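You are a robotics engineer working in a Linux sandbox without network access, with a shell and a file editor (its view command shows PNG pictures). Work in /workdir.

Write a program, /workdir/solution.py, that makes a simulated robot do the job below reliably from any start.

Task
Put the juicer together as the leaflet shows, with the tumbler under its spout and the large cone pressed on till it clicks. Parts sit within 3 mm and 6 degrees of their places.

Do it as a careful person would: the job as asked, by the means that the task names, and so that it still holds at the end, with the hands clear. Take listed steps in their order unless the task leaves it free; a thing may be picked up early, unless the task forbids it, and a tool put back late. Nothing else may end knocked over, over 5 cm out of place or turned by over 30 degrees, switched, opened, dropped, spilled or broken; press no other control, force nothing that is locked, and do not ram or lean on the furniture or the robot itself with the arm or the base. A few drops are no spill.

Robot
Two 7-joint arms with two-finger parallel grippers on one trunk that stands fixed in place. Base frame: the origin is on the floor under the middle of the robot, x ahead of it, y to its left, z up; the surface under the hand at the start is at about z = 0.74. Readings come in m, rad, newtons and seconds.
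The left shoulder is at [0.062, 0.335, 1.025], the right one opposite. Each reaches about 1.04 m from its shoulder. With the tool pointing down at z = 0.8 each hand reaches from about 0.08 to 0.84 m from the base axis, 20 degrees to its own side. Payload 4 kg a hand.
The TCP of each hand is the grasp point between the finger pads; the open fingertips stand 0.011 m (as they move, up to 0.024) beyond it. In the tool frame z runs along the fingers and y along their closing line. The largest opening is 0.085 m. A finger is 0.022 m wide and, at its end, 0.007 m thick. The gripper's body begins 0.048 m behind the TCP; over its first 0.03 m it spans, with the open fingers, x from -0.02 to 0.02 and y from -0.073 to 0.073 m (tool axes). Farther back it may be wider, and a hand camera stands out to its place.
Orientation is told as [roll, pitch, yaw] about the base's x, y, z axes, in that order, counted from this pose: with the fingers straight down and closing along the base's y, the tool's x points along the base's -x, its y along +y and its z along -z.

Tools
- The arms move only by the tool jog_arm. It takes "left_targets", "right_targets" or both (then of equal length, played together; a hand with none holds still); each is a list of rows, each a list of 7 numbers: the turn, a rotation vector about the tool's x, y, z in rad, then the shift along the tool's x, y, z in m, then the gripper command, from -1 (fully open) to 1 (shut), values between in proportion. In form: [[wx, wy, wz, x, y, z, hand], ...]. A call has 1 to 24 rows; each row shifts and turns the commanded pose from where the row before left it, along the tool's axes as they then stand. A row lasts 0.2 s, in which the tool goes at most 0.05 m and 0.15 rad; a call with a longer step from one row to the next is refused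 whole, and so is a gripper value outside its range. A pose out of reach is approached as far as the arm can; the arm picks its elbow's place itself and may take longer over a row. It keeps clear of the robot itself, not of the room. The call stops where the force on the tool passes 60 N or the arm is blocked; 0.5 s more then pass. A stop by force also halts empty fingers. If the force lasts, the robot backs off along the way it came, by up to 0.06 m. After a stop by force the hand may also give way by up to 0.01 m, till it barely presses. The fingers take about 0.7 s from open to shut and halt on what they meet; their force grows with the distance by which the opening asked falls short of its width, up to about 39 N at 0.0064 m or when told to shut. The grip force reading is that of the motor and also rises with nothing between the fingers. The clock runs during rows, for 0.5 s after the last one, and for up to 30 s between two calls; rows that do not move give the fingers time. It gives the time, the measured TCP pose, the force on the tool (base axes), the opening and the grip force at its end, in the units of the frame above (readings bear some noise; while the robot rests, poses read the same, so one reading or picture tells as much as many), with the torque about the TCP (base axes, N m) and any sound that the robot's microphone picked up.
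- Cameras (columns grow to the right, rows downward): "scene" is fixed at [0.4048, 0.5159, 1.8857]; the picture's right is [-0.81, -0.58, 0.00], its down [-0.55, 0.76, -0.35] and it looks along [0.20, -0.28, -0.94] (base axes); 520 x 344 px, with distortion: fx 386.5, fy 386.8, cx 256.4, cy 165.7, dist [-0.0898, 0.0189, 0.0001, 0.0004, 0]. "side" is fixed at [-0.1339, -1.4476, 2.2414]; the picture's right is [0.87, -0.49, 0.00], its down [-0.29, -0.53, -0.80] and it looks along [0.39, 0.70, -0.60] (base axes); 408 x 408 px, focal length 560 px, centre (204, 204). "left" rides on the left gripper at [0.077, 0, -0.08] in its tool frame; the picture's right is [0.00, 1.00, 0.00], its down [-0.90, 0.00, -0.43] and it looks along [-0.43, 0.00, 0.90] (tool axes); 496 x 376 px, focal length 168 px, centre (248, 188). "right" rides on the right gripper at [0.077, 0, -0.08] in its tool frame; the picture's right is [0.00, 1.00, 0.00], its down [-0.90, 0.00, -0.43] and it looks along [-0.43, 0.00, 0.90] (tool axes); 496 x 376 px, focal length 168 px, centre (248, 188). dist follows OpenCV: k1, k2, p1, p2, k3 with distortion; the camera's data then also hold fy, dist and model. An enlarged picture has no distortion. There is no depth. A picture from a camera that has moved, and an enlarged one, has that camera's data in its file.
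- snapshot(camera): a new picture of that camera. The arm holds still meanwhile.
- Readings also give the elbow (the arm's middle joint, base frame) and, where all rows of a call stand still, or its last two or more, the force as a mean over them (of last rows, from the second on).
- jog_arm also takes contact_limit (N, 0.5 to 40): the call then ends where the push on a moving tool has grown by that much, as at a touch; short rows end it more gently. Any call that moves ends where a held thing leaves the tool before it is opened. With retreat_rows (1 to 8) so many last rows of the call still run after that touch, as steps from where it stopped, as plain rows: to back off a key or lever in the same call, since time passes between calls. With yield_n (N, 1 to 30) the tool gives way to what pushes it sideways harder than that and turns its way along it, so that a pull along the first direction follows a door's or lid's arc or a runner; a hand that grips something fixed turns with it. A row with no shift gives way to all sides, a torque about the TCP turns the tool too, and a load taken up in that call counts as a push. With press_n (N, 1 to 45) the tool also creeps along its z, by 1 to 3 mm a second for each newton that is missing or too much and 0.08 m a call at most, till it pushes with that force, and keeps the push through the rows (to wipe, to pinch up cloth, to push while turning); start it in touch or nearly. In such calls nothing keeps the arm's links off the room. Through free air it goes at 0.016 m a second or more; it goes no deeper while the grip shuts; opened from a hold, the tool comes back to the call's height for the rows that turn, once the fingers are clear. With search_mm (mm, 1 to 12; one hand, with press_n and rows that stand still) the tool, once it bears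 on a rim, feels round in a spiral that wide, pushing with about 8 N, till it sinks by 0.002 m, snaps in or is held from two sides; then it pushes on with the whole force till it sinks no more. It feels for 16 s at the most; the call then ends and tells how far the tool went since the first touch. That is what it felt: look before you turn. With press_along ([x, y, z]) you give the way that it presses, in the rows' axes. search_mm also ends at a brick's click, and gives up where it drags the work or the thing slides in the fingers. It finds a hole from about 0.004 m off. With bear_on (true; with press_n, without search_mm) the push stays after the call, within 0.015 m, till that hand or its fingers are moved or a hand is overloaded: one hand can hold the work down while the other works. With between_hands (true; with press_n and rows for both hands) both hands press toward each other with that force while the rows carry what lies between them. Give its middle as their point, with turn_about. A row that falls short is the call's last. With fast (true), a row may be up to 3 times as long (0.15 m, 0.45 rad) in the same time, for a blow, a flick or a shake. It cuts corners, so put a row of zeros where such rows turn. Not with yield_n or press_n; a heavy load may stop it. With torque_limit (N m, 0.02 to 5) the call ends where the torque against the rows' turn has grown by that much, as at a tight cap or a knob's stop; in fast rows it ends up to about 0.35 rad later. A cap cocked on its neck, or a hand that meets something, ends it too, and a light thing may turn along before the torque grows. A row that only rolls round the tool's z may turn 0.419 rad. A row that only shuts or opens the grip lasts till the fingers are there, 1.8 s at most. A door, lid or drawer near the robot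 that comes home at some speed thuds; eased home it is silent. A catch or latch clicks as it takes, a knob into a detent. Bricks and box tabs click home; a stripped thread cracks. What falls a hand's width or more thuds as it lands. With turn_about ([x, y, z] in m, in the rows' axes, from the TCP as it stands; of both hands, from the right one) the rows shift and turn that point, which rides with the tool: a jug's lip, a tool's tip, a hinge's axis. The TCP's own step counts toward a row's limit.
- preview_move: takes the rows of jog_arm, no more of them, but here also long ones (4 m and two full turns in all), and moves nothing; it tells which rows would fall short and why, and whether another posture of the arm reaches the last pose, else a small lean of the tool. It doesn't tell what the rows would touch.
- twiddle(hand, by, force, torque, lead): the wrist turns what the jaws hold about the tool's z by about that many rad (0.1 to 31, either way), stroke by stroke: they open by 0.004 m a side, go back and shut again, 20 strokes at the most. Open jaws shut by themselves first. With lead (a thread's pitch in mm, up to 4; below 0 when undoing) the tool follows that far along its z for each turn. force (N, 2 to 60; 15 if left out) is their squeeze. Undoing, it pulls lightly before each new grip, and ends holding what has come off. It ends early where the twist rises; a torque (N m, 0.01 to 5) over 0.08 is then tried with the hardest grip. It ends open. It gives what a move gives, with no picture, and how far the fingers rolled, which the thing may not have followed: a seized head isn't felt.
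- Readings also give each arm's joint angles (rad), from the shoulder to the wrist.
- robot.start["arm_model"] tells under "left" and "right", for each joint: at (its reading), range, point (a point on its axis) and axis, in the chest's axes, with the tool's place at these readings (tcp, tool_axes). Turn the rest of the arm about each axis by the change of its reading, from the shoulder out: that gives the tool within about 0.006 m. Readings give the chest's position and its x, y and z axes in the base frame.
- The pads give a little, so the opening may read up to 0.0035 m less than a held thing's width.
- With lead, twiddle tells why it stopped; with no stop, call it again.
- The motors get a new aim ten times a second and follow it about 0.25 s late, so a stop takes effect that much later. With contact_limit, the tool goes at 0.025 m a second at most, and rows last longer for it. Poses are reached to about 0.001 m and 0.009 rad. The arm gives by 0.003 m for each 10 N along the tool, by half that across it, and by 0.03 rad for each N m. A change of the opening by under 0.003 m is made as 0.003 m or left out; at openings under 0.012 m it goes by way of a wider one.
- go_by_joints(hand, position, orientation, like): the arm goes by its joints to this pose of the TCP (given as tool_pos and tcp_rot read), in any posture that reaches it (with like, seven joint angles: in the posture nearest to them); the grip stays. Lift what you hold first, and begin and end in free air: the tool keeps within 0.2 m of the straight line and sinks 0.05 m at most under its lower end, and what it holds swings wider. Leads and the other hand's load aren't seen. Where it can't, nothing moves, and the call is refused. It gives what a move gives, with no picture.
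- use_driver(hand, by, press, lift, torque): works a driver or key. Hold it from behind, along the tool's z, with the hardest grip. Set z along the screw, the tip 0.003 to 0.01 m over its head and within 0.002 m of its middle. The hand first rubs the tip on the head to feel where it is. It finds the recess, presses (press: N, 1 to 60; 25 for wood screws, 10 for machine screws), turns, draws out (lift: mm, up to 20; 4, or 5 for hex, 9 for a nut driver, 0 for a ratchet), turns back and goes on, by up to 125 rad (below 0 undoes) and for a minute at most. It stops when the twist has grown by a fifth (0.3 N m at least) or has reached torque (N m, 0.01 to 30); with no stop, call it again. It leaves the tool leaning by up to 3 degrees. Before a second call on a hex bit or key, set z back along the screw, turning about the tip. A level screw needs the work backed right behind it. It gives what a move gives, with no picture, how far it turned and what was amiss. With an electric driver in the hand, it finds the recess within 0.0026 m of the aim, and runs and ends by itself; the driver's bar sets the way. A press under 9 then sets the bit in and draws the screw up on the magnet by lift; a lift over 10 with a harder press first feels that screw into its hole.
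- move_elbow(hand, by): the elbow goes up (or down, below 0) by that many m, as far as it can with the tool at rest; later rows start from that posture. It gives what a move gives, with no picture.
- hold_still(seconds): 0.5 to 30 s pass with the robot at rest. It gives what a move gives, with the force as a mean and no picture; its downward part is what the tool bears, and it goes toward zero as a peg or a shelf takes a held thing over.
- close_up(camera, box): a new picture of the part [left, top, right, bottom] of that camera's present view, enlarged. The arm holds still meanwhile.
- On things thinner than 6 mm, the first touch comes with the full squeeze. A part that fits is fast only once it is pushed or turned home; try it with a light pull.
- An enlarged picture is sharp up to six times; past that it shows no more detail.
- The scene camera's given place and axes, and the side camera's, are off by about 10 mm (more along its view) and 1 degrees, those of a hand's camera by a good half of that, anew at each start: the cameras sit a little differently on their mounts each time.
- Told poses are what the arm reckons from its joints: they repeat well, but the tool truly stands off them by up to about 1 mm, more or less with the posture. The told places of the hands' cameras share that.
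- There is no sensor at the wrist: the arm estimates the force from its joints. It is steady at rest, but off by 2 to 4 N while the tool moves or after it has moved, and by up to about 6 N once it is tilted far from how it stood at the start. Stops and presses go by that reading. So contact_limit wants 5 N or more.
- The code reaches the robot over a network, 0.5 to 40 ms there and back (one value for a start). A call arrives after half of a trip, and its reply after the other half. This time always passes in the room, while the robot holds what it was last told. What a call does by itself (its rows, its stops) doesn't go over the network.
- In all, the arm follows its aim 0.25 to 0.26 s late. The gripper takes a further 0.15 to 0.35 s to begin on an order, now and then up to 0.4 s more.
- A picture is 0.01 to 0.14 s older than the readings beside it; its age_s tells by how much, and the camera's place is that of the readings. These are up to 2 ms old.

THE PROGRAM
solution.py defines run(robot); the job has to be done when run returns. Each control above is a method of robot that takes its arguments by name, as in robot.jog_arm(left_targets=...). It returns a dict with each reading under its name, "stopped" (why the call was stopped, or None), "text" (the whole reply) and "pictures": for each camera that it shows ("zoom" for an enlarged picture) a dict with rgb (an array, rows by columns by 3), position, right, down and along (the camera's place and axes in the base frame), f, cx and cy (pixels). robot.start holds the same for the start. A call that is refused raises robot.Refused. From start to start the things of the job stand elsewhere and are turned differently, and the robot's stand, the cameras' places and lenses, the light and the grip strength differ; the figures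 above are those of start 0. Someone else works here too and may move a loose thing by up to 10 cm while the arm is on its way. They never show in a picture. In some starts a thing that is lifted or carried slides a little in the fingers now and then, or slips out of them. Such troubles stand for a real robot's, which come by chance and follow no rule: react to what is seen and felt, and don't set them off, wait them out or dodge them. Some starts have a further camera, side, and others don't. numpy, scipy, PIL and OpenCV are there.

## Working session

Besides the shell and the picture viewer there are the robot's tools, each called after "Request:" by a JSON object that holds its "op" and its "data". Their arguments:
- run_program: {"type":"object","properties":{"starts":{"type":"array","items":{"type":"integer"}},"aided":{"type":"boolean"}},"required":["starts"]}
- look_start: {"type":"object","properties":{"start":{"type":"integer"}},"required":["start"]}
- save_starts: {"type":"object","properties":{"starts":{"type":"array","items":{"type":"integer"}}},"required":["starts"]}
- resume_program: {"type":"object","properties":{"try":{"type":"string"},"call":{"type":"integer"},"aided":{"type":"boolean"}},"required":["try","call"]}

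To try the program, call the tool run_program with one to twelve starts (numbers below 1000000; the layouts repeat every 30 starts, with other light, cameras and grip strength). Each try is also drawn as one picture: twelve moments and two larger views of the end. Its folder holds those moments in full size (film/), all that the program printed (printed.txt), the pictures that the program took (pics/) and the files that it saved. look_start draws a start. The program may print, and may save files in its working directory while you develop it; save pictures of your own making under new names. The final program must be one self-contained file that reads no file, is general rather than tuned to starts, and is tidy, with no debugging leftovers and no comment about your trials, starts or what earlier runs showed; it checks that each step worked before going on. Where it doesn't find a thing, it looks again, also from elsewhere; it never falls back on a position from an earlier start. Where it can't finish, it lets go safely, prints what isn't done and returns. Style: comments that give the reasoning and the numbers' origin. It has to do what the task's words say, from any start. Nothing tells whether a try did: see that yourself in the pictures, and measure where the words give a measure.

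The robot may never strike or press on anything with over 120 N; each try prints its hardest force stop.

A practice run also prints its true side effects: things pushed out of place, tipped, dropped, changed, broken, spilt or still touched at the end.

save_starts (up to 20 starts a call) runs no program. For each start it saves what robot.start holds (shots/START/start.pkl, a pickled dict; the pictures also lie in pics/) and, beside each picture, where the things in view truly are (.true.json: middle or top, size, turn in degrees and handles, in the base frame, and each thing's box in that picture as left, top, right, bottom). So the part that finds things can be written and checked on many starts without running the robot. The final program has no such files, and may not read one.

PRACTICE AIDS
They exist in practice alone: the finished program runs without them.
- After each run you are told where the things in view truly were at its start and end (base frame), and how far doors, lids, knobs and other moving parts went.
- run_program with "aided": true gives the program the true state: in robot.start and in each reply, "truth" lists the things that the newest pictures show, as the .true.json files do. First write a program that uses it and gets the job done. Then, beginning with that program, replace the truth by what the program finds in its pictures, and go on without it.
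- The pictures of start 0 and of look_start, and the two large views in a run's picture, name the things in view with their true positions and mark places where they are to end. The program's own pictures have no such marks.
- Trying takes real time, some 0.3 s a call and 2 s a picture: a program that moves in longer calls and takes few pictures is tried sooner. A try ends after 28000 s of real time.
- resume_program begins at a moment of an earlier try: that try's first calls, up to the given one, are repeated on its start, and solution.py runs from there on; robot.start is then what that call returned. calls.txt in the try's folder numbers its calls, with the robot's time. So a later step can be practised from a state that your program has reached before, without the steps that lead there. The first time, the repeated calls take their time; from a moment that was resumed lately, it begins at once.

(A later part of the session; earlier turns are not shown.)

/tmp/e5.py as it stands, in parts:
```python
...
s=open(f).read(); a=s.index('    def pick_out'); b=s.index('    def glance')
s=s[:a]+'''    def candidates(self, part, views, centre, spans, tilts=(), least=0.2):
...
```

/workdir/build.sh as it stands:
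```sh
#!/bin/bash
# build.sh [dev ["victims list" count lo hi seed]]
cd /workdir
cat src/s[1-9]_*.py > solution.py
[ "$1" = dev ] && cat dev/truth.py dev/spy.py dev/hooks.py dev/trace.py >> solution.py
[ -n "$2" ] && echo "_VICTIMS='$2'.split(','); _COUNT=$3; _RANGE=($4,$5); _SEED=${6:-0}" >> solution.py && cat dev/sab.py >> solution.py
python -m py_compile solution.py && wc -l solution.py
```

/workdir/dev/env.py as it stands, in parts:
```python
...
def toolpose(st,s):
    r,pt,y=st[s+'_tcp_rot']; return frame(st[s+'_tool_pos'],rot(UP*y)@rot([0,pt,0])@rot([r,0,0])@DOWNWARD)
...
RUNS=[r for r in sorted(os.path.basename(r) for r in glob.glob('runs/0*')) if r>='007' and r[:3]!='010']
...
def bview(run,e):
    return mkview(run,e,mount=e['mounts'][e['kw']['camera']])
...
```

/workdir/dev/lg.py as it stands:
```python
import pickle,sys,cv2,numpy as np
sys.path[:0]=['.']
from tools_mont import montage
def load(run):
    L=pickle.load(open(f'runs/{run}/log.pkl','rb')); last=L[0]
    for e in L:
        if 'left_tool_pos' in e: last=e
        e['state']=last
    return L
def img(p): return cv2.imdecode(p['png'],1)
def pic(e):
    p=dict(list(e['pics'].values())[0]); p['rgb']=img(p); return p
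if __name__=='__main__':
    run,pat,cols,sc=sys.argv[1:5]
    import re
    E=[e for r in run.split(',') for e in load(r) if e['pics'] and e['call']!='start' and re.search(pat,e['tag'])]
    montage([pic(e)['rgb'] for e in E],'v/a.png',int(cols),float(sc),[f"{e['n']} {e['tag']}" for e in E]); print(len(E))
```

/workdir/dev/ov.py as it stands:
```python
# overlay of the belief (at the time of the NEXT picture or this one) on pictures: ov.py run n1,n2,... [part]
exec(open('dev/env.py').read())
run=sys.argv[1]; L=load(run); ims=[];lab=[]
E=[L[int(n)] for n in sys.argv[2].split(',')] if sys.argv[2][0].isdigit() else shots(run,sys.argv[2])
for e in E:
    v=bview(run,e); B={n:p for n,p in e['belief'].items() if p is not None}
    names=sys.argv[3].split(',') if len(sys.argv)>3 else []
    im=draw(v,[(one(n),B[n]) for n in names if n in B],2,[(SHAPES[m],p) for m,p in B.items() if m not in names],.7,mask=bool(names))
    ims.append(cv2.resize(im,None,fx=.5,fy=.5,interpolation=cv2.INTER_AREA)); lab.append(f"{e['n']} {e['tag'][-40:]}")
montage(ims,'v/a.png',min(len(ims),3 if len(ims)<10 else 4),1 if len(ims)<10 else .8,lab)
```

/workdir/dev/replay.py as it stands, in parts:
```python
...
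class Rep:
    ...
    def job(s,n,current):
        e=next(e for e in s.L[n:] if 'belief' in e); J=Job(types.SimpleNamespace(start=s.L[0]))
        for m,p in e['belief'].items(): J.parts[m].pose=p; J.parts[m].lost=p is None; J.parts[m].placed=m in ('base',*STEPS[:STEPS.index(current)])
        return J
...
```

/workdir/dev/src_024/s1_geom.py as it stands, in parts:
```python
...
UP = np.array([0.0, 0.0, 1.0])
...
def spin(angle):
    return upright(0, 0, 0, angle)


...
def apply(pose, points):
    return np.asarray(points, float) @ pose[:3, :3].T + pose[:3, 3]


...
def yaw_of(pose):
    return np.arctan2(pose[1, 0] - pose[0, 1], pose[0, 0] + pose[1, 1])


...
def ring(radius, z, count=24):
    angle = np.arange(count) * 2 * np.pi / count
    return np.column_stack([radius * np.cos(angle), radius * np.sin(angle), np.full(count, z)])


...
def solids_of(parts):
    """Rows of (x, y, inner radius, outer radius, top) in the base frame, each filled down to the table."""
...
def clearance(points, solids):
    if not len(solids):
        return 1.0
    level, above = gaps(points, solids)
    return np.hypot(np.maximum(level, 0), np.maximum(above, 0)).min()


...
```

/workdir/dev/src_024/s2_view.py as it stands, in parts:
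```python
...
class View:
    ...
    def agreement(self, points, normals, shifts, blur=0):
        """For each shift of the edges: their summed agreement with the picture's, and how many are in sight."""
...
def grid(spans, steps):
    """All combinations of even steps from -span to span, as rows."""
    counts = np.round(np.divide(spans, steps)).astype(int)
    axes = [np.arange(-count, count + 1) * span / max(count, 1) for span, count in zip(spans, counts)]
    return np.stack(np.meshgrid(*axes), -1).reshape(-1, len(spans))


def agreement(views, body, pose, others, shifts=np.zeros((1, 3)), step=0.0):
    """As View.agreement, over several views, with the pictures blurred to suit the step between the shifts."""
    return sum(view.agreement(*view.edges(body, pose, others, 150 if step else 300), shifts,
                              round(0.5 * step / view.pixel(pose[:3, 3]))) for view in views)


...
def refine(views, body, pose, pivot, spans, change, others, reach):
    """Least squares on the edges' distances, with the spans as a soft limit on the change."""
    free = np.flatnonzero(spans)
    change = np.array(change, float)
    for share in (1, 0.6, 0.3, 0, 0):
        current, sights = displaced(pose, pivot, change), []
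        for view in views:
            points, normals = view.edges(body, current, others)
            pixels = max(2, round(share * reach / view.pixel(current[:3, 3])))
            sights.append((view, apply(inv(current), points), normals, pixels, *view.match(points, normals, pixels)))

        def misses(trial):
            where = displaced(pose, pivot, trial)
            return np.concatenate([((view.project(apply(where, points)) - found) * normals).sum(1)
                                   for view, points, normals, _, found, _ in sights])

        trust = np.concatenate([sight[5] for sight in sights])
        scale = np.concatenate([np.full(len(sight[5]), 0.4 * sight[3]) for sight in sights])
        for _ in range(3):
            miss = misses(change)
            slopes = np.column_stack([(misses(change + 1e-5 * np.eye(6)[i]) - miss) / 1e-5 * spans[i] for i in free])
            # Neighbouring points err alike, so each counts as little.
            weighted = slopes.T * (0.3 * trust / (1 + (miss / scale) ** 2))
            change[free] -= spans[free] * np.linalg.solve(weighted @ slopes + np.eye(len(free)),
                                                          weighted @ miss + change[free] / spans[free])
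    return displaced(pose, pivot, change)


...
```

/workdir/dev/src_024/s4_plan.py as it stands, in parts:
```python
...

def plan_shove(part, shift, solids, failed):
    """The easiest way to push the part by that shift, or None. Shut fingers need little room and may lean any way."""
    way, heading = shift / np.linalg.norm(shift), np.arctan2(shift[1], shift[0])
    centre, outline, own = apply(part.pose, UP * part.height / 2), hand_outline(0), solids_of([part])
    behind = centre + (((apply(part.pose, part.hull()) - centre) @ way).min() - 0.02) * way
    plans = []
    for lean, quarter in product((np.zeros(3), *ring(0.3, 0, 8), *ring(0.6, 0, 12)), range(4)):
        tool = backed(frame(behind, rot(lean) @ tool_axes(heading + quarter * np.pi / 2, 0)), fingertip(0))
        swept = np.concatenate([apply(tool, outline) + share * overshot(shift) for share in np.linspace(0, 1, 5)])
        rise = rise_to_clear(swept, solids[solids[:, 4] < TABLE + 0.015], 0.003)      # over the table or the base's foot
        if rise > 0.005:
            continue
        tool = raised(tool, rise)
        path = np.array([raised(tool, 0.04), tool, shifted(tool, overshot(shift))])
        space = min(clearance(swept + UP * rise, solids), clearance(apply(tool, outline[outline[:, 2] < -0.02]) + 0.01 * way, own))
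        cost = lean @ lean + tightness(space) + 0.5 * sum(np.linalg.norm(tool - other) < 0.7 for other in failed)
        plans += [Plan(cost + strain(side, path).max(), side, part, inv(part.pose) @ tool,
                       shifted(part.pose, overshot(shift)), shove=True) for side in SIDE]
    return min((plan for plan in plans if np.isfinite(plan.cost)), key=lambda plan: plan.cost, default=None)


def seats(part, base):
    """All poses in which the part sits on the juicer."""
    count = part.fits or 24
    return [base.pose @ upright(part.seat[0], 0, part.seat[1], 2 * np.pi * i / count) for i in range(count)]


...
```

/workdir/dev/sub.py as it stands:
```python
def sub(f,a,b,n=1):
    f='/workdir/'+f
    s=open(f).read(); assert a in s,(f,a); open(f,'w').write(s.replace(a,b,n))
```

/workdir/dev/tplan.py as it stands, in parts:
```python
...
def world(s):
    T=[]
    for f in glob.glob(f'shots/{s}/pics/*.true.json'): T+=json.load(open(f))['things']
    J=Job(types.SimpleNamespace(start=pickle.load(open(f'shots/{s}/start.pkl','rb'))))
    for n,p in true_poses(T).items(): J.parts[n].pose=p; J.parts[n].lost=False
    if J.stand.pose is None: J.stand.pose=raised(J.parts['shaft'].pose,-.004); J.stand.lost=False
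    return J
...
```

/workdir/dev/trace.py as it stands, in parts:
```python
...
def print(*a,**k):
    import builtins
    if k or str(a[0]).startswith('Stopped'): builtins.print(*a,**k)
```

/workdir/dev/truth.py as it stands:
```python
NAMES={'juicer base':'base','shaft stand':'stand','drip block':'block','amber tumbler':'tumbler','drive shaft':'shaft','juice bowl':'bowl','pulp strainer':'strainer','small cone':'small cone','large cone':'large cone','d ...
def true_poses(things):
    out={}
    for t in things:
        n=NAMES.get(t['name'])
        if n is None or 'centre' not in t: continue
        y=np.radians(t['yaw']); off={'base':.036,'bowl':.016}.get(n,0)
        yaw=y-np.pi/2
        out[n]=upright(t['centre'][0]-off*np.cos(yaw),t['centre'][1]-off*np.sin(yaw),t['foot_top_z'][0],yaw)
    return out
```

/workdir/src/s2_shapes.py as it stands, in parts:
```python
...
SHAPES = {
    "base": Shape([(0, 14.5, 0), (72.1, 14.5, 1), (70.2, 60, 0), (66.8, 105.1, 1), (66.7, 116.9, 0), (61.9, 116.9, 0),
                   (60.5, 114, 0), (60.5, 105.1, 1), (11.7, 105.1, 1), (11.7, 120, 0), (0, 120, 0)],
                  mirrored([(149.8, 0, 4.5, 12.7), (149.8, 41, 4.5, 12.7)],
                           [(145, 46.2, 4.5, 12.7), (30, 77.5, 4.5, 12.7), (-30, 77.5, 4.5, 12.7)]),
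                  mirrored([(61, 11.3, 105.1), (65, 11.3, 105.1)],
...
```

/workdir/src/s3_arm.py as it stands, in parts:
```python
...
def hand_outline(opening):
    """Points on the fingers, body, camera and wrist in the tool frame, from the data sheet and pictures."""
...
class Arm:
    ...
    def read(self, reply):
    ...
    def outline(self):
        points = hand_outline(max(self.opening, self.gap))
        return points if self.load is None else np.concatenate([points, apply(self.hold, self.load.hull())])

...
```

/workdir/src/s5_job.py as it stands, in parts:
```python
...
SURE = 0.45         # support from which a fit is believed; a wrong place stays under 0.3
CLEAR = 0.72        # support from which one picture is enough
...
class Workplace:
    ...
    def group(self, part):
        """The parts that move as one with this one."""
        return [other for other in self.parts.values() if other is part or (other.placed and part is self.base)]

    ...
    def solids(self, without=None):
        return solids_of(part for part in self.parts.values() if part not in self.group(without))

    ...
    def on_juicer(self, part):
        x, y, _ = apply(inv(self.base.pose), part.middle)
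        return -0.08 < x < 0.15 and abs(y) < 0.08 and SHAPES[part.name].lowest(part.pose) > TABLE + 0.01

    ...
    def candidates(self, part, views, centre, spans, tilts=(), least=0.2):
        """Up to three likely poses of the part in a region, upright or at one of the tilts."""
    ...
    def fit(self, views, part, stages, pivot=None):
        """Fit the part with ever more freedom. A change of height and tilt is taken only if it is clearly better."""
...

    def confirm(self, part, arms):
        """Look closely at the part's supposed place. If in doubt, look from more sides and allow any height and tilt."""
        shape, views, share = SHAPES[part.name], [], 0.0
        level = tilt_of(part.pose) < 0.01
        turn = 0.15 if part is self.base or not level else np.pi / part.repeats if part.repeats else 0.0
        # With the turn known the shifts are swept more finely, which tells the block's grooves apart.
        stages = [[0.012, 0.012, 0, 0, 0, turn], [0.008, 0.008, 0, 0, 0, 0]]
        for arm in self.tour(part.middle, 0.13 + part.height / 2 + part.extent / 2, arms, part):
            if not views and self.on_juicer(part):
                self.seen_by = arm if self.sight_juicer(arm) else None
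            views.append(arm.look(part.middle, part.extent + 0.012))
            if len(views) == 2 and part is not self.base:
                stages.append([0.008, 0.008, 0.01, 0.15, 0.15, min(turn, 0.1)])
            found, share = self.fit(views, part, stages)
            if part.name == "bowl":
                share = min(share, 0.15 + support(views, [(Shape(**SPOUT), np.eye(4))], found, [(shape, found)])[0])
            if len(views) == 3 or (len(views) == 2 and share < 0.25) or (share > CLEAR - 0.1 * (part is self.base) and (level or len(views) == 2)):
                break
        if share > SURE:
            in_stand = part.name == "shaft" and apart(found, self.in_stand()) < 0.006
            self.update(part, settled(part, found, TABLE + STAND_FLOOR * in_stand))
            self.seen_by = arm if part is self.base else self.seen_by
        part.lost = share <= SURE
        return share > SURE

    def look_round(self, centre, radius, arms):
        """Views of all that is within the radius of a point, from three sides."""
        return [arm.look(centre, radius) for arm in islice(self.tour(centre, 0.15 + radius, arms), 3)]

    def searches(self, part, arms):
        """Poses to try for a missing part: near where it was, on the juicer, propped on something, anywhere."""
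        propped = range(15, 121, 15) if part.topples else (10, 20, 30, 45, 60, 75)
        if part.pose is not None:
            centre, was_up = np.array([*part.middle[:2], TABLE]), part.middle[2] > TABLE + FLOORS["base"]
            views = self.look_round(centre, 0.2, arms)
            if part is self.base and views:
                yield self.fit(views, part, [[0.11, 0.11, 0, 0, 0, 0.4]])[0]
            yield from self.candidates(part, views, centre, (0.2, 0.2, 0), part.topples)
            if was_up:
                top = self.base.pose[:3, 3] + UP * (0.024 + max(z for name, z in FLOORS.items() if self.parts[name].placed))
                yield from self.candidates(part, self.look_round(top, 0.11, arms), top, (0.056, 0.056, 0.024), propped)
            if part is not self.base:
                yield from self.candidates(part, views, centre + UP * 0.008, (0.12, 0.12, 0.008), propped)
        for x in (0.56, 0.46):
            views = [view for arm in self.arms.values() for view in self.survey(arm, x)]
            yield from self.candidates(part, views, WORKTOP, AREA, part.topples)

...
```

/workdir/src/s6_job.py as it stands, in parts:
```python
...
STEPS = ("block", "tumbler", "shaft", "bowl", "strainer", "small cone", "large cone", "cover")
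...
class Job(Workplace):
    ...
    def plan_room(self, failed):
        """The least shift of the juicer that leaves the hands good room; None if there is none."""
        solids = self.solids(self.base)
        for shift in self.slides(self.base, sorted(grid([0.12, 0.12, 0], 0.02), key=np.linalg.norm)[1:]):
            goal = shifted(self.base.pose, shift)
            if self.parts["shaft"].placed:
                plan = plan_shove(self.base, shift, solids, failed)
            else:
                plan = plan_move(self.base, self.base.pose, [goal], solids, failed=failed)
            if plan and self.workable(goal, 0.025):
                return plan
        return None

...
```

```bash
cd /workdir && cat > dev/offs.py <<'E'
exec(open('dev/env.py').read())
name=sys.argv[1]
for run in [r for r in RUNS if r>='021']:
    L=load(run); S=[e for e in L if re.search(f'seat:{name}',e['tag'])]
    if not S: continue
    last=S[-1]['n']; w=[e for e in L[last-14:last+1] if 'lower' in e['tag']]
    if not w: continue
    def off(e):
        T=true_poses(e.get('truth') or [])
        return (T[name]-T['base'])[:2,3]*1e3 if name in T and 'base' in T else None
    b=next((off(e) for e in L[w[0]['n']::-1] if e['pics'] and off(e) is not None)); a=next((off(e) for e in L[w[-1]['n']+1:] if e['pics'] and off(e) is not None),None)
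    e=w[-1]; s=next(k[:-8] for k in e['kw'] if k.endswith('_targets')); tp=toolpose(e,s); p0=np.array(L[w[0]['n']-1][s+'_tool_pos'])
    seq=[(np.array(x[s+'_tool_pos'])-p0)[:2]*1e3 for x in L[e['n']:e['n']+3] if s+'_tool_pos' in x]
    print(run,s[0],'before',b,'after',a,'%.1f'%np.hypot(*a),'tool',*seq,'z',tp[:2,2],'y',tp[:2,1],'F',np.array(e[s+'_wrist_force']))
E
python dev/offs.py cover; python dev/offs.py strainer
```

```text
021_start30 l before [-1.0 -0.3] after [-1.0  0.7] 1.2 tool [-0.1  0.2] [-0.4  1.3] [-0.5  0.6] z [ 0.2 -0.1] y [-0.4 -0.9] F [ 0.1 -1.6  0.3]
021_start33 l before [-0.8 -0.8] after [-0.8  0.2] 0.8 tool [-0.1  0.2] [-0.5  0.0] [-0.7 -0.6] z [ 0.2 -0.1] y [-0.4 -0.9] F [-1.4  2.0  0.6]
021_start34 l before [-2.0 -2.1] after [ 1.0 -1.1] 1.5 tool [1.2 0.0] [1.3 0.1] [0.7 0.2] z [ 0.3 -0.1] y [-0.3 -0.9] F [-2.1  1.0  1.4]
021_start35 l before [1.1 1.3] after [-0.9  0.3] 1.0 tool [ 0.3 -0.4] [ 0.2 -0.4] [ 0.2 -0.1] z [ 0.3 -0.1] y [-0.3 -1.0] F [-0.2  0.0  0.4]
021_start37 l before [-1.0  1.7] after [-1.0  0.7] 1.2 tool [-1.0 -0.3] [-1.0 -0.2] [-1.4 -0.3] z [ 0.3 -0.1] y [-0.2 -1.0] F [-0.1 -0.8  1.4]
021_start40 l before [-0.9  0.5] after [1.1 0.5] 1.2 tool [ 1.0 -0.2] [ 1.1 -0.2] [0.8 0.2] z [ 0.3 -0.0] y [-0.1 -1.0] F [-0.4 -0.2  0.8]
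021_start42 l before [-0.0  0.7] after [-1.0  0.7] 1.3 tool [ 0.8 -0.2] [0.5 0.0] [0.3 0.1] z [ 0.1 -0.1] y [-0.6 -0.8] F [ 1.9 -0.2  1.6]
021_start46 l before [ 0.0 -0.3] after [-2.0 -0.3] 2.0 tool [-1.1 -1.2] [-1.3 -0.3] [-1.3 -0.7] z [ 0.3 -0.2] y [-0.5 -0.9] F [-1.8 -0.3 -0.3]
022_start60 l before [1.0 0.7] after [ 1.0 -0.3] 1.1 tool [-0.7  0.0] [-0.7  0.0] [-0.9  0.4] z [ 0.2 -0.1] y [-0.4 -0.9] F [ 0.9  0.6 -0.9]
022_start61 l before [-1.0  2.6] after [0.0 0.6] 0.6 tool [0.6 0.7] [0.6 0.8] [0.1 0.2] z [ 0.4 -0.3] y [-0.5 -0.9] F [-1.4 -2.3  1.5]
022_start63 l before [-0.8  0.2] after [-0.8  0.2] 0.8 tool [-0.2  0.6] [-0.2  0.6] [-0.1 -0.3] z [ 0.2 -0.1] y [-0.4 -0.9] F [-0.7 -0.5  1.5]
022_start66 l before [-0.8 -0.8] after [-0.8  1.2] 1.5 tool [ 1.8 -0.2] [0.5 0.1] [ 0.5 -0.1] z [ 0.4 -0.2] y [-0.4 -0.9] F [0.3 0.1 2.0]
022_start67 l before [0.0 1.4] after [0.0 1.4] 1.4 tool [0.0 0.4] [0.0 0.3] [-0.1  0.8] z [ 0.2 -0.2] y [-0.7 -0.7] F [0.4 0.9 1.9]
022_start71 l before [-1.0  0.4] after [0.0 0.4] 0.4 tool [0.3 0.4] [-0.2  0.1] [-0.3  0.6] z [ 0.2 -0.1] y [-0.5 -0.9] F [0.4 0.7 0.0]
022_start73 l before [0.1 0.5] after [-1.9 -0.5] 2.0 tool [-1.2  0.9] [-1.1  0.7] [-1.8 -0.1] z [ 0.4 -0.1] y [-0.3 -0.9] F [-0.5  0.5  1.9]
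022_start75 l before [-1.0  0.3] after [-1.0 -0.7] 1.2 tool [0.0 0.0] [0.0 0.0] [-0.3 -0.1] z [ 0.3 -0.0] y [-0.0 -1.0] F [-0.4 -1.1  0.7]
022_start77 l before [0.5 0.1] after [0.5 0.1] 0.5 tool [ 1.2 -0.7] [ 1.4 -0.8] [ 0.9 -1.1] z [ 0.4 -0.3] y [-0.5 -0.8] F [-1.7  1.2  2.8]
022_start78 l before [-1.0 -0.6] after [-1.0 -0.6] 1.2 tool [-0.4  0.3] [-0.3  0.3] [-0.8  0.3] z [ 0.3 -0.2] y [-0.5 -0.9] F [-0.1  1.3  1.2]
022_start79 l before [1.0 1.0] after [ 1.0 -0.0] 1.0 tool [1.0 0.8] [1.0 0.8] [0.4 1.0] z [ 0.4 -0.1] y [-0.3 -1.0] F [0.2 1.2 1.4]
023_start65 l before [ 1.2 -0.3] after [-1.8 -0.3] 1.8 tool [ 0.5 -0.5] [-0.3 -0.1] [-0.5  0.2] z [ 0.4 -0.2] y [-0.5 -0.9] F [0.3 0.5 2.0]
023_start69 l before [-0.7  1.6] after [-0.7  1.6] 1.8 tool [-0.4 -0.1] [-0.4 -0.1] [-0.3 -1.0] z [ 0.0 -0.0] y [ 1.0 -0.1] F [ 0.1  0.1 -0.4]
023_start74 l before [-2.5 -1.3] after [-0.5  0.7] 0.9 tool [1.2 0.6] [0.3 0.2] [0.6 0.1] z [ 0.4 -0.1] y [-0.3 -0.9] F [0.9 0.1 1.5]
024_start62 l before [-1.0 -1.0] after [ 3.0 -3.0] 4.2 tool [-0.1 -0.3] [-0.1 -0.3] [ 0.2 -0.1] z [ 0.4 -0.1] y [-0.3 -1.0] F [-1.2  0.6  0.3]
024_start64 l before [0.4 0.0] after [ 0.4 -1.0] 1.0 tool [ 0.7 -1.0] [ 0.7 -1.0] [ 0.2 -0.8] z [ 0.3 -0.1] y [-0.4 -0.9] F [1.0 1.1 2.3]
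024_start70 l before [-1.0 -0.7] after [ 2.0 -1.7] 2.7 tool [ 0.6 -0.5] [ 0.6 -0.5] [0.1 0.0] z [ 0.2 -0.0] y [-0.0 -1.0] F [ 2.0 -0.6  1.0]
024_start72 l before [-1.1 -0.9] after [ 0.9 -0.9] 1.3 tool [ 1.0 -0.5] [0.1 0.0] [ 0.6 -0.4] z [ 0.2 -0.2] y [-0.7 -0.7] F [1.5 1.5 5.5]
024_start91 r before [1.2 0.8] after [1.2 0.8] 1.4 tool [ 1.1 -0.7] [ 1.2 -0.7] [ 0.6 -0.6] z [ 0.6 -0.1] y [-0.1 -1.0] F [-2.6 -2.6  3.3]
021_start30 l before [ 0.0 -0.3] after [1.0 0.7] 1.2 tool [0.4 0.3] [0.4 0.3] [0.5 0.1] z [0.0 0.0] y [ 0.8 -0.6] F [0.7 0.0 0.1]
021_start32 l before [ 0.1 -0.9] after [-0.9 -0.9] 1.2 tool [ 0.1 -0.9] [ 0.2 -0.9] [ 0.3 -0.8] z [ 0.2 -0.3] y [-0.8 -0.6] F [-0.7 -1.9 -1.0]
021_start33 r before [0.2 0.2] after [1.2 1.2] 1.7 tool [0.8 0.2] [0.9 0.1] [0.6 0.3] z [ 0.3 -0.1] y [-0.2 -1.0] F [ 1.4 -0.6 -0.3]
021_start34 r before [ 0.0 -0.1] after [ 1.0 -0.1] 1.1 tool [0.8 0.2] [0.8 0.2] [ 0.5 -0.7] z [ 0.2 -0.1] y [-0.5 -0.8] F [-1.0 -0.3  1.0]
021_start35 l before [0.1 0.3] after [-0.9  0.3] 1.0 tool [ 0.9 -0.2] [-0.1  0.1] [0.3 0.1] z [ 0.3 -0.1] y [-0.3 -1.0] F [-0.5  1.1 -0.8]
021_start37 r before [-3.0 -0.3] after [-2.0 -0.3] 2.0 tool [ 0.5 -0.5] [-0.5 -0.3] [ 0.0 -0.4] z [0.2 0.5] y [ 0.9 -0.5] F [ 0.8 -3.4  1.8]
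021_start40 l before [-2.9  0.5] after [-0.9  0.5] 1.0 tool [0.2 0.1] [0.1 0.1] [0.0 0.0] z [ 0.3 -0.3] y [-0.8 -0.7] F [ 1.5 -0.5  0.8]
021_start42 r before [-2.0 -1.3] after [-1.0  0.7] 1.3 tool [ 0.0 -0.2] [ 0.0 -0.1] [-0.1 -0.2] z [-0.0 -0.0] y [-0.1 -1.0] F [0.1 1.6 1.1]
021_start46 r before [-1.0 -0.3] after [-1.0  0.7] 1.2 tool [0.5 0.3] [0.6 0.3] [ 0.4 -0.4] z [ 0.3 -0.1] y [-0.2 -1.0] F [-1.2  0.7 -0.1]
022_start60 r before [1.0 1.7] after [ 0.0 -0.3] 0.3 tool [ 0.0 -0.3] [-0.8 -0.5] [-0.1 -0.5] z [0.1 0.6] y [ 1.0 -0.1] F [-1.9 -0.2 -3.0]
022_start61 r before [1.0 0.6] after [ 1.0 -0.4] 1.1 tool [ 0.8 -0.7] [-0.2 -0.6] [ 0.3 -0.6] z [0.4 0.4] y [ 0.7 -0.7] F [-0.3  0.3  1.4]
022_start63 r before [-0.8 -0.8] after [0.2 0.2] 0.3 tool [-0.8  0.7] [-0.8  0.7] [-0.6  0.7] z [0.1 0.3] y [ 0.9 -0.4] F [-0.6 -0.3  0.6]
022_start66 r before [-1.8  0.2] after [-0.8  0.2] 0.8 tool [0.1 0.2] [0.1 0.2] [-0.5  1.2] z [0.6 0.0] y [ 0.1 -1.0] F [1.3 1.9 2.0]
022_start67 r before [-2.0 -1.6] after [-1.0 -1.6] 1.9 tool [ 0.4 -0.4] [ 0.4 -0.5] [ 0.2 -0.5] z [0.2 0.5] y [ 0.9 -0.5] F [-0.1 -0.5 -0.1]
022_start71 l before [0.0 0.4] after [1.0 0.4] 1.1 tool [1.5 0.1] [1.4 0.1] [1.7 0.5] z [ 0.2 -0.3] y [-0.7 -0.7] F [0.2 0.1 0.5]
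022_start73 r before [-0.9 -0.5] after [-0.9  0.5] 1.0 tool [0.4 0.3] [0.4 0.3] [0.2 0.2] z [-0.0  0.0] y [-0.8 -0.7] F [-0.8 -2.6  0.8]
022_start75 r before [0.0 0.3] after [0.0 0.3] 0.3 tool [ 1.1 -0.3] [ 0.2 -0.3] [-0.1 -0.3] z [0.4 0.1] y [ 0.2 -1.0] F [ 0.6 -2.2  1.0]
022_start77 r before [1.5 0.1] after [0.5 0.1] 0.5 tool [ 0.2 -0.1] [ 0.2 -0.1] [0.4 0.1] z [-0.0  0.0] y [-1.0 -0.2] F [ 0.5 -1.8  1.7]
022_start78 r before [-1.0  0.4] after [ 0.0 -1.6] 1.6 tool [ 0.3 -0.3] [ 0.2 -0.3] [0.0 0.3] z [0.2 0.4] y [ 0.9 -0.5] F [-1.1 -0.4  2.8]
022_start79 r before [ 2.0 -0.0] after [0.0 1.0] 1.0 tool [-0.3 -0.4] [-0.3 -0.4] [-0.6 -0.3] z [ 0.4 -0.0] y [-0.0 -1.0] F [-3.9  0.0  0.4]
023_start64 r before [-1.6 -1.0] after [-0.6  1.0] 1.2 tool [0.9 0.4] [0.9 0.4] [0.8 0.3] z [0.0 0.0] y [-0.9 -0.4] F [-0.3  1.1  0.8]
023_start65 l before [-0.8 -0.3] after [-1.8 -0.3] 1.8 tool [-0.4 -0.6] [-0.5 -0.7] [-0.5 -0.4] z [ 0.3 -0.3] y [-0.7 -0.7] F [ 1.0 -0.2  0.3]
023_start68 r before [ 0.0 -0.3] after [ 0.0 -0.3] 0.3 tool [0.6 0.1] [0.5 0.1] [0.4 0.0] z [0.2 0.5] y [ 0.9 -0.5] F [ 0.6 -0.3  2.0]
023_start69 r before [-1.7  1.6] after [-1.7  0.6] 1.8 tool [ 0.0 -0.1] [-0.8  0.0] [-0.2 -0.1] z [0.3 0.0] y [ 0.1 -1.0] F [ 0.9 -1.9  0.1]
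023_start70 l before [-0.9  1.5] after [-0.9  1.5] 1.8 tool [-1.1  0.0] [-1.1  0.0] [-1.1  0.3] z [ 0.3 -0.3] y [-0.7 -0.7] F [1.2 0.8 1.9]
023_start74 r before [ 0.1 -0.5] after [-0.9 -1.5] 1.8 tool [-0.4 -0.3] [-0.4 -0.3] [-0.3  0.0] z [0.5 0.1] y [ 0.3 -0.9] F [-2.5 -0.4 -2.1]
024_start62 l before [-0.9 -0.9] after [0.1 0.1] 0.2 tool [0.8 0.8] [0.8 0.8] [0.6 1.4] z [ 0.3 -0.0] y [-0.1 -1.0] F [-1.4  0.2  2.0]
024_start64 r before [-0.6 -2.0] after [-0.6  0.0] 0.6 tool [-0.1  0.1] [-0.1  0.1] [-0.4 -0.2] z [-0.0 -0.0] y [-0.9 -0.3] F [-0.7  0.9  0.4]
024_start68 r before [-1.0 -0.3] after [1.0 0.7] 1.3 tool [1.5 0.7] [0.7 1.1] [0.5 1.2] z [0.2 0.5] y [ 0.9 -0.5] F [-0.2  0.4  0.5]
024_start70 l before [ 0.1 -0.5] after [0.1 1.5] 1.5 tool [-0.1 -0.7] [0.6 0.1] [ 0.4 -0.3] z [0.1 0.1] y [-0.7  0.7] F [ 1.3 -0.1  1.1]
024_start72 r before [-0.1 -0.9] after [0.9 0.1] 0.9 tool [0.0 0.2] [0.0 0.2] [0.2 0.8] z [0.0 0.0] y [-0.2 -1.0] F [ 0.2 -0.5  0.5]
024_start90 r before [-3.0 -2.3] after [-1.0  0.7] 1.2 tool [ 0.8 -0.3] [-0.2 -0.2] [-0.7 -0.6] z [0.1 0.6] y [ 1.0 -0.1] F [1.8 0.4 2.9]
024_start91 r before [-3.0  0.6] after [-1.0 -0.4] 1.1 tool [ 0.0 -1.0] [-0.8 -0.6] [-1.2 -0.9] z [ 0.4 -0.1] y [-0.3 -1.0] F [-0.3 -1.2  0.7]
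```

```bash
cd /workdir && awk '$1>=282 && $1<=352 || $1>=413 && $1<=520' runs/024_start70/trace.txt | grep -v "base" | cut -c1-150;  awk '$1>=196 && $1<=282' runs/024_start70/trace.txt | cut -c1-150; python dev/ov.py 024_start70 326,331,351 strainer
```

```text
 282  518.7      fit confirm1 bowl 0.85 tilt 0.0/0 err [-0.1 -0.1  0.0] yaw 0.4 moved [0.3 0.9 0.0]
 282  518.7    misfit 0.12 TRUE rel [  0.0  -1.4 105.0] yaw 0 tilt 0
 282  518.7  attend ======== strainer
 282  518.7    examine strainer
 284  522.1      fit confirm1 strainer 0.87 tilt 0.0/0 err [-0.2 -0.2  0.0] moved [ 0.3 -1.5  0.0]
 284  522.1    misfit 35.44 
 284  522.1    take left lean 25/25
 287  526.5      fit measure1 strainer 0.77 tilt 0.0/0 err [-0.2  0.7  0.0] moved [0.0 0.9 0.0]
 294  531.7      fit measure1 strainer 0.79 tilt 0.0/0 err [-0.0  0.5  0.0] moved [ 0.1 -0.2  0.0]
 295  533.0    take gap 4.0
 297  534.0    fit check_hold1 strainer 0.79 tilt 1.5/2 err [-0.7  0.5 -0.6] moved [1.0 0.3 1.3]
 297  534.0    seat 
 298  538.3      STOP stopped in row 15 (left hand): the held thing left the tool; the commanded pose is now the measured one
 298  538.3      TROUBLE in seat it slipped out of the fingers
 303  544.6    examine strainer
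 303  544.6      look_round [687.1 -61.4 740.0] 0.2
 310  559.6      candidates strainer 1  z0 tilt 0.0/0 err [-0.9  0.1  0.0]
 313  573.1      fit confirm1 strainer 0.12 tilt 0.0/0 err [54.0  4.4  0.0] moved [-12.1  11.3   0.0]
 315  577.6      fit confirm2 strainer 0.08 tilt 0.0/0 err [59.5 -3.2  0.0] moved [-6.6  3.7  0.0]
 315  577.6      look_round [675.4 119.6 873.0] 0.11
 321  590.1      candidates strainer 1 .56 z0.024 tilt 5.1/0 err [ 53.6 183.9 119.3]
 324  621.8      fit confirm1 strainer 0.50 tilt 5.1/0 err [ 53.4 184.0 119.3] moved [-0.1  0.1  0.0]
 326  626.6      fit confirm2 strainer 0.65 tilt 4.2/0 err [ 54.3 185.9 122.4] moved [-0.9  0.4  3.1]
 328  631.7      fit confirm3 strainer 0.49 tilt 5.1/0 err [ 52.8 184.6 119.3] moved [-0.5  0.7  0.0]
 328  631.7    misfit 2.37 TRUE rel [ 40.8 188.8   0.0] yaw 138 tilt 0
 328  631.7    take left lean 0/4
 331  642.5      fit measure1 strainer 0.43 tilt 5.1/0 err [ 55.1 186.9 119.3] moved [2.3 2.3 0.0]
 332  642.5      TROUBLE in take it is no longer where it was
 339  656.4    examine strainer
 344  667.7      fit confirm1 strainer 0.52 tilt 5.1/0 err [ 53.1 184.1 119.3] moved [ 0.3 -0.5  0.0]
 346  673.0      fit confirm2 strainer 0.65 tilt 4.7/0 err [ 54.5 186.1 122.7] moved [-0.3 -0.0  3.4]
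 348  677.9      fit confirm3 strainer 0.49 tilt 5.1/0 err [ 52.8 184.4 119.3] moved [-0.3 -0.2  0.0]
 348  677.9    misfit 2.37 TRUE rel [ 40.8 188.8   0.0] yaw 138 tilt 0
 348  677.9    take left lean 0/-4
 351  688.3      fit measure1 strainer 0.39 tilt 5.1/0 err [ 50.3 186.2 119.3] moved [-2.5  1.8  0.0]
 352  688.3      TROUBLE in take it is no longer where it was
 413  833.4      TROUBLE in take it is no longer where it was
 420  849.2    examine strainer
 425  860.5      fit confirm1 strainer 0.53 tilt 5.1/0 err [ 53.5 184.3 119.3] moved [ 0.7 -0.2  0.0]
 427  864.9      fit confirm2 strainer 0.67 tilt 4.4/0 err [ 54.3 186.5 123.0] moved [-0.2  0.3  3.8]
 429  869.9      fit confirm3 strainer 0.49 tilt 5.1/0 err [ 52.7 184.6 119.3] moved [-0.1  0.1  0.0]
 429  869.9    misfit 2.37 TRUE rel [ 40.8 188.8   0.0] yaw 138 tilt 0
 429  869.9    take left lean 10/9
 432  879.6      fit measure1 strainer 0.45 tilt 5.1/0 err [ 54.5 184.6 119.3] moved [1.8 0.0 0.0]
 439  885.0      fit measure1 strainer 0.45 tilt 5.1/0 err [ 57.6 187.1 119.3] moved [3.1 2.4 0.0]
 439  885.0      TROUBLE in take it is not between the fingers
 446  899.0    examine strainer
 451  910.4      fit confirm1 strainer 0.52 tilt 5.1/0 err [ 53.7 184.1 119.3] moved [-0.8 -0.5  0.0]
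 453  914.7      fit confirm2 strainer 0.65 tilt 4.0/0 err [ 54.2 187.0 123.3] moved [-1.2 -0.6  4.0]
 457  927.2      fit confirm3 strainer 0.47 tilt 5.1/0 err [ 54.4 184.3 119.3] moved [-0.4 -0.3  0.0]
 457  927.2    misfit 2.37 TRUE rel [ 40.8 188.8   0.0] yaw 138 tilt 0
 457  927.2    take left lean 5/0
 461  942.9      fit measure1 strainer 0.43 tilt 5.1/0 err [ 51.0 184.2 119.3] moved [-3.4 -0.1  0.0]
 462  942.9      TROUBLE in take it is no longer where it was
 469  958.2    examine strainer
 474  970.1      fit confirm1 strainer 0.56 tilt 5.1/0 err [ 54.1 184.2 119.3] moved [-0.3 -0.1  0.0]
 476  973.4      fit confirm2 strainer 0.47 tilt 5.1/0 err [ 54.1 184.3 119.3] moved [-0.3 -0.0  0.0]
 479  985.5      fit confirm3 strainer 0.45 tilt 5.1/0 err [ 54.2 184.4 119.3] moved [-0.2  0.1  0.0]
 479  985.5      look_round [676.4 117.3 740.0] 0.2
 487 1009.5      candidates strainer 1  z0 tilt 0.0/0 err [-0.9  0.3  0.0]
 490 1022.8      fit confirm1 strainer 0.85 tilt 0.0/0 err [-0.1 -0.4  0.0] moved [ 0.8 -0.6  0.0]
 490 1022.8    misfit 28.89 
 490 1022.8    take left lean -10/-10
 494 1031.7      fit measure1 strainer 0.79 tilt 0.0/0 err [-0.5 -0.1  0.0] moved [-0.4  0.3  0.0]
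 499 1035.2      fit measure1 strainer 0.77 tilt 0.0/0 err [-0.3  0.1  0.0] moved [0.2 0.2 0.0]
 500 1036.8    take gap 3.2
 502 1037.7    fit check_hold1 strainer 0.79 tilt 0.6/1 err [ 0.1  0.6 -0.6] moved [ 1.5  0.8 -0.8]
 502 1037.7    seat 
 504 1043.2      fit check_hold1 strainer 0.64 tilt 2.1/2 err [ 0.1  0.2 -0.0] moved [ 0.5  0.5 -0.2]
 506 1044.6      fit check_hold1 strainer 0.62 tilt 0.3/0 err [-0.0  0.1 -0.1] moved [0.0 0.0 0.0]
 507 1044.6      work_in TRUE rel [ -0.1   0.5 186.0] yaw 163 tilt 0
 512 1053.8        lower -0.6 F [ 1.3 -0.1  1.1] 
 512 1053.8      work_in [ 0.0  0.4 -0.6]
 517 1059.5    examine strainer
 520 1064.1      fit confirm1 strainer 0.79 tilt 0.0/0 err [-0.1 -0.6  0.0] moved [-0.1  0.3  0.0]
 520 1064.1    misfit 0.04 TRUE rel [  0.0  -1.5 130.0] yaw 164 tilt 0
 520 1064.1  attend ======== small cone
 520 1064.1    examine small cone
 196  412.1      fit confirm1 shaft 0.79 tilt 0.0/0 err [-1.0 -0.2  0.0] yaw 0.1 moved [-0.9 -0.5  0.0]
 196  412.1    misfit 0.05 TRUE rel [ -0.1  -0.5 105.0] yaw 0 tilt 0
 196  412.1  attend ======== bowl
 196  412.1    examine bowl
 198  415.6      fit confirm1 bowl 0.83 tilt 0.0/0 err [-0.2 -0.5  0.0] yaw -0.0 moved [-0.6 -0.4  0.0]
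 198  415.6    misfit 28.71 
 198  415.6    take left lean 10/10
 201  421.9      fit measure1 bowl 0.82 tilt 0.0/0 err [ 0.1 -0.2  0.0] yaw -0.0 moved [0.3 0.3 0.0]
 208  427.1      fit measure1 bowl 0.82 tilt 0.0/0 err [ 0.1 -0.1  0.0] yaw -0.0 moved [0.0 0.1 0.0]
 209  429.1    take gap 32.9
 211  430.1    fit check_hold1 bowl 0.81 tilt 0.0/0 err [-0.2 -0.6 -0.1] yaw -0.0 moved [0.0 0.1 0.0]
 211  430.1    seat 
 214  437.3      fit check_hold1 bowl 0.76 tilt 0.3/0 err [-0.7 -4.2  0.4] yaw 15.1 moved [-6.5  6.9 -7.7]
 216  439.1      fit check_hold1 bowl 0.78 tilt 0.4/0 err [-0.8 -3.4 -0.8] yaw 15.1 moved [-0.0  0.0  0.0]
 217  439.1      work_in TRUE rel [  0.7   0.8 186.0] yaw -15 tilt 0
 222  448.6        lower 12.5 F [ 0.2 -1.2 -0.6] 
 223  448.6        fit check_hold1 bowl 0.78 tilt 5.7/6 err [-1.0 -4.4 -0.3] yaw 15.6 moved [-1.1  1.7  0.4]
 229  455.8        lower 5.3 F [ 1.1 -1.1  2.5] 
 230  455.8        fit check_hold1 bowl 0.78 tilt 5.9/6 err [-1.1 -4.6 -0.3] yaw 15.8 moved [-1.4  1.8  0.5]
 234  460.8        lower 5.4 F [ 1.0 -0.6  1.8] 
 235  460.8        fit check_hold1 bowl 0.77 tilt 5.9/6 err [-0.9 -5.2 -0.3] yaw 17.9 moved [-1.2  1.6  0.3]
 241  467.4        lower 4.9 F [ 0.9 -0.2  2.0] 
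 242  467.4        fit check_hold1 bowl 0.71 tilt 0.4/6 err [-1.3 -5.1 -2.0] yaw 19.6 moved [-0.0  0.1  0.0]
 242  467.4      work_in [ 0.2 -0.7  4.9]
 247  473.6    examine bowl
 249  475.5      fit sight_juicer1 base 0.69 tilt 0.0/0 err [-0.3  0.3 -0.0] yaw 0.4 moved [0.2 0.3 0.0]
 250  475.5      fit confirm1 bowl 0.54 tilt 0.0/5 err [ 0.9  1.6 -7.0] yaw 0.8 moved [1.7 1.9 0.0]
 252  480.4      fit confirm2 bowl 0.82 tilt 5.5/5 err [ 0.3 -0.6 -0.3] yaw 0.3 moved [-1.1  0.5  5.3]
 252  480.4    misfit 2.51 TRUE rel [ -0.2  -0.3 104.0] yaw -15 tilt 5
 252  480.4    take left lean 10/5
 255  487.7      fit measure1 bowl 0.82 tilt 5.5/5 err [ 0.2 -0.3 -0.3] yaw 0.3 moved [-0.0  0.3  0.0]
 262  492.9      fit measure1 bowl 0.72 tilt 5.5/5 err [ 0.1 -0.5 -0.3] yaw 0.3 moved [-0.2 -0.2  0.0]
 263  495.1    take gap 32.9
 265  498.4    fit check_hold1 bowl 0.74 tilt 5.5/5 err [ 0.3 -0.3  0.7] yaw 0.2 moved [ 0.2 -0.0  0.0]
 265  498.4    seat 
 267  500.5      fit check_hold1 bowl 0.71 tilt 0.5/0 err [-0.8 -0.6 -0.2] yaw 0.5 moved [0.0 0.0 0.0]
 268  500.5      work_in TRUE rel [ -1.1   0.5 187.0] yaw 0 tilt 0
 274  511.4        lower -0.1 F [ 0.4 -0.7  0.9] 
 274  511.4      work_in [ 0.1  0.9 -0.1]
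 279  517.2    examine bowl
 281  518.7      fit sight_juicer1 base 0.71 tilt 0.0/0 err [-0.6  0.5 -0.0] yaw 0.4 moved [-0.2  0.3  0.0]
 282  518.7      fit confirm1 bowl 0.85 tilt 0.0/0 err [-0.1 -0.1  0.0] yaw 0.4 moved [0.3 0.9 0.0]
 282  518.7    misfit 0.12 TRUE rel [  0.0  -1.4 105.0] yaw 0 tilt 0
 282  518.7  attend ======== strainer
 282  518.7    examine strainer
```

```bash
cd /workdir && cat > /tmp/e.py <<'E'
exec(open('dev/sub.py').read())
sub('src/s5_job.py','''            views = self.look_round(centre, 0.2, arms)
            if part is self.base and views:
                yield self.fit(views, part, [[0.11, 0.11, 0, 0, 0, 0.4]])[0]
            yield from self.candidates(part, views, centre, (0.2, 0.2, 0), part.topples)
''','''            for _ in range(2):      # it may be moved again between the search and the closer look
                views = self.look_round(centre, 0.2, arms)
                if part is self.base and views:
                    yield self.fit(views, part, [[0.11, 0.11, 0, 0, 0, 0.4]])[0]
                yield from self.candidates(part, views, centre, (0.2, 0.2, 0), part.topples)
''')
sub('src/s5_job.py','''    def confirm(self, part, arms):''','''    def seen_through(self, views, part, pose):
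        """Support for those edges of the juicer that the part would hide. One rim is much like another."""
        body, shifts = self.body(self.base), grid([0.0015, 0.0015, 0], 0.0005)
        sums = np.zeros(2)
        for view in views if part is not self.base and not self.base.lost else ():
            bare, covered = (agreement([view], body, self.base.pose, cover, shifts) for cover in ([], [(SHAPES[part.name], pose)]))
            sums += (bare - covered)[:, bare[0].argmax()]
        return sums[0] / (sums[1] + 8 * len(views))

    def confirm(self, part, arms):''')
sub('src/s4_plan.py','''def plan_shove(part, shift, solids, failed):''','''def plan_shove(part, shift, solids, failed, riders=()):''')
sub('src/s4_plan.py','''hand_outline(0), solids_of([part])''','''hand_outline(0), solids_of([part])''')
sub('src/s4_plan.py','''        space = min(clearance(swept + UP * rise, solids), clearance(apply(tool, outline[outline[:, 2] < -0.02]) + 0.01 * way, own))
''','''        upper = apply(tool, outline[outline[:, 2] < -0.02])     # only the fingertips may touch
        space = min(clearance(swept + UP * rise, solids), clearance(upper + 0.01 * way, own),
                    clearance(upper + 0.025 * way, solids_of(riders)))
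''')
sub('src/s6_job.py','''plan_shove(self.base, shift, solids, failed)''','''plan_shove(self.base, shift, solids, failed, self.group(self.base)[1:])''')
E
python /tmp/e.py; ./build.sh; cat > dev/t_thr.py <<'E'
exec(open('dev/replay.py').read())
out={}
for run in [r for r in RUNS if re.search(sys.argv[1],r)]:
    R=Rep(run); L=R.L; groups=[]
    for e in L:
        m=re.search(r'confirm:([\w ]+)$',e['tag'])
        if e['call']=='close_up':
            if m and m[1] in STEPS:
                if groups and groups[-1][2]: groups[-1][1].append(e)
                else: groups.append([m[1],[e],1])
            elif groups and 'sight_j' not in e['tag']: groups[-1][2]=0
    for n,E,_ in groups:
        try: J=R.job(E[-1]['n']+1,n)
        except StopIteration: continue
        p=J.parts[n]
        if not J.on_juicer(p): continue
        V=[bview(run,e) for e in E[:3]]; sh=J.fit(V,p,[[.002,.002,0,0,0,0]])[1]; th=J.seen_through(V,p,p.pose)
        t=[t for t in E[0]['truth'] if NAMES.get(t['name'])==n]; ok=bool(t) and np.linalg.norm(p.middle-t[0]['centre'])<.012
        out.setdefault((n,bool(ok)),[]).append(f'{sh*100:.0f}/{th*100:.0f}')
for k,v in sorted(out.items()): print(k,*v)
E
python dev/t_thr.py '^02[24]'; timeout 300 python dev/tshove.py 0 | cut -c1-200 | tail -22
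```

```text
1634 solution.py
('block', True) 84/0 89/0 88/0 90/0 90/0 90/0 88/0 88/0 88/0 92/0 86/0 91/0 92/0 93/0 91/0 91/0 91/0 92/0 92/-0 91/0
('bowl', False) -5/-0
('bowl', True) 79/18 83/22 81/24 83/23 84/27 84/25 84/20 76/26 77/27 77/25 81/24 83/27 86/24 85/21 79/21 85/25 82/32 86/24 80/31 81/23 85/23
('cover', True) 76/21 83/26 77/29 79/33 78/29 79/29 73/22 76/21 79/28 76/27 78/30 79/16 79/15 80/15 80/19 80/16 79/15 80/18 79/16 81/18 80/28 78/27 86/31 81/27
('large cone', True) 61/5 67/5 62/2 69/5 65/8 63/7 64/6 64/7 67/8 61/8 66/7 76/4 73/7 70/11 69/3 75/5
('shaft', False) 0/-0 0/0 0/0 0/0
('shaft', True) 77/-0 80/-2 76/5 77/3 79/6 81/9 79/16 73/-0 76/5 79/9 81/10 80/6 75/4 80/-0 74/9 79/2 72/1 78/11
('small cone', False) 12/6 16/0 7/1 0/1
('small cone', True) 66/4 80/-2 66/1 78/-4 80/-3 77/1 78/-1 75/-6 78/-4 77/-0 78/-5 72/8 80/-4 79/-6
('strainer', False) 4/-5 49/62 49/67 50/62 48/63 48/66 49/65 46/67 44/64
('strainer', True) 79/25 80/29 74/24 81/28 78/24 84/27 77/30 73/14 76/30 71/13 82/27 80/32 64/14 80/27 80/28 75/23 81/31
('tumbler', True) 85/-1 91/6 77/7 90/7 85/9 93/6 92/4 90/7 91/4 91/7 92/8 89/5 90/5 90/9 92/7 91/8 92/5 93/7 88/5 89/4 80/-0 73/5 88/6
2 larg(-160,8,115):Srr.[21s]
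6 bloc(49,14,90):NONE[3s]
Counter({'.': 49, 'r.': 14, 'rr.': 8, 'Dr.': 3, 'Srr.': 1, 'NONE': 1, 'D.': 1, 'S.': 1, 'Drr.': 1, 'Br.': 1})
```

```bash
cd /workdir && cat > /tmp/e.py <<'E'
exec(open('dev/sub.py').read())
sub('src/s5_job.py','''            if len(views) == 3 or (len(views) == 2 and share < 0.25) or (share > CLEAR - 0.1 * (part is self.base) and (level or len(views) == 2)):
                break
        if share > SURE:
''','''            clear = share > CLEAR - 0.1 * (part is self.base)
            if (clear and level) or (len(views) == 2 and (clear or share < 0.25)) or len(views) == 3:
                break
        part.lost = share <= SURE or (self.on_juicer(part) and self.seen_through(views, part, found) > SURE)
        if not part.lost:
''')
sub('src/s5_job.py','''        part.lost = share <= SURE
        return share > SURE

    def look_round''','''        return not part.lost

    def look_round''')
sub('src/s5_job.py','''        for view in views if part is not self.base and not self.base.lost else ():
            bare, covered = (agreement([view], body, self.base.pose, cover, shifts) for cover in ([], [(SHAPES[part.name], pose)]))
''','''        for view in views:
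            bare, covered = (agreement([view], body, self.base.pose, others, shifts) for others in ([], [(SHAPES[part.name], pose)]))
''')
E
python /tmp/e.py; ./build.sh; cat > /tmp/t.py <<'E'
exec(open('dev/tplan.py').read().split("if __name__")[0])
for s in range(0,20,3):
    J=world(s); J.base.placed=True
    for n in STEPS[:6]:
        p=J.parts[n]; p.pose=seats(p,J.base)[0]; p.placed=True
    print(s,[None if pl is None else round(float(pl.cost),1) for sh in apply(spin(yaw_of(J.base.pose)),ring(.06,0,8)) for pl in [plan_shove(J.base,sh,J.solids(J.base),[],J.group(J.base)[1:])]])
E
python /tmp/t.py;  cp -r src dev/src_025; ./build.sh dev; df -h /workdir | tail -1
```

```text
1635 solution.py
0 [1.7, 0.9, 0.4, 0.1, 0.3, 0.1, 0.4, 0.5]
3 [None, 0.6, 0.4, 0.1, 0.1, 0.1, 0.4, None]
6 [None, None, 0.6, 0.1, 0.1, None, None, None]
9 [None, 0.5, 0.4, 0.1, 0.1, 0.1, 0.5, 0.7]
12 [0.7, 0.4, 0.4, 0.1, 0.3, 0.1, 0.4, 0.4]
15 [None, 1.1, 0.4, 0.1, 0.1, 0.1, 0.5, None]
18 [None, None, 0.4, 0.1, 0.1, 0.1, 0.7, None]
1746 solution.py
/dev/vda        252G  8.7G   73G  11% /
```

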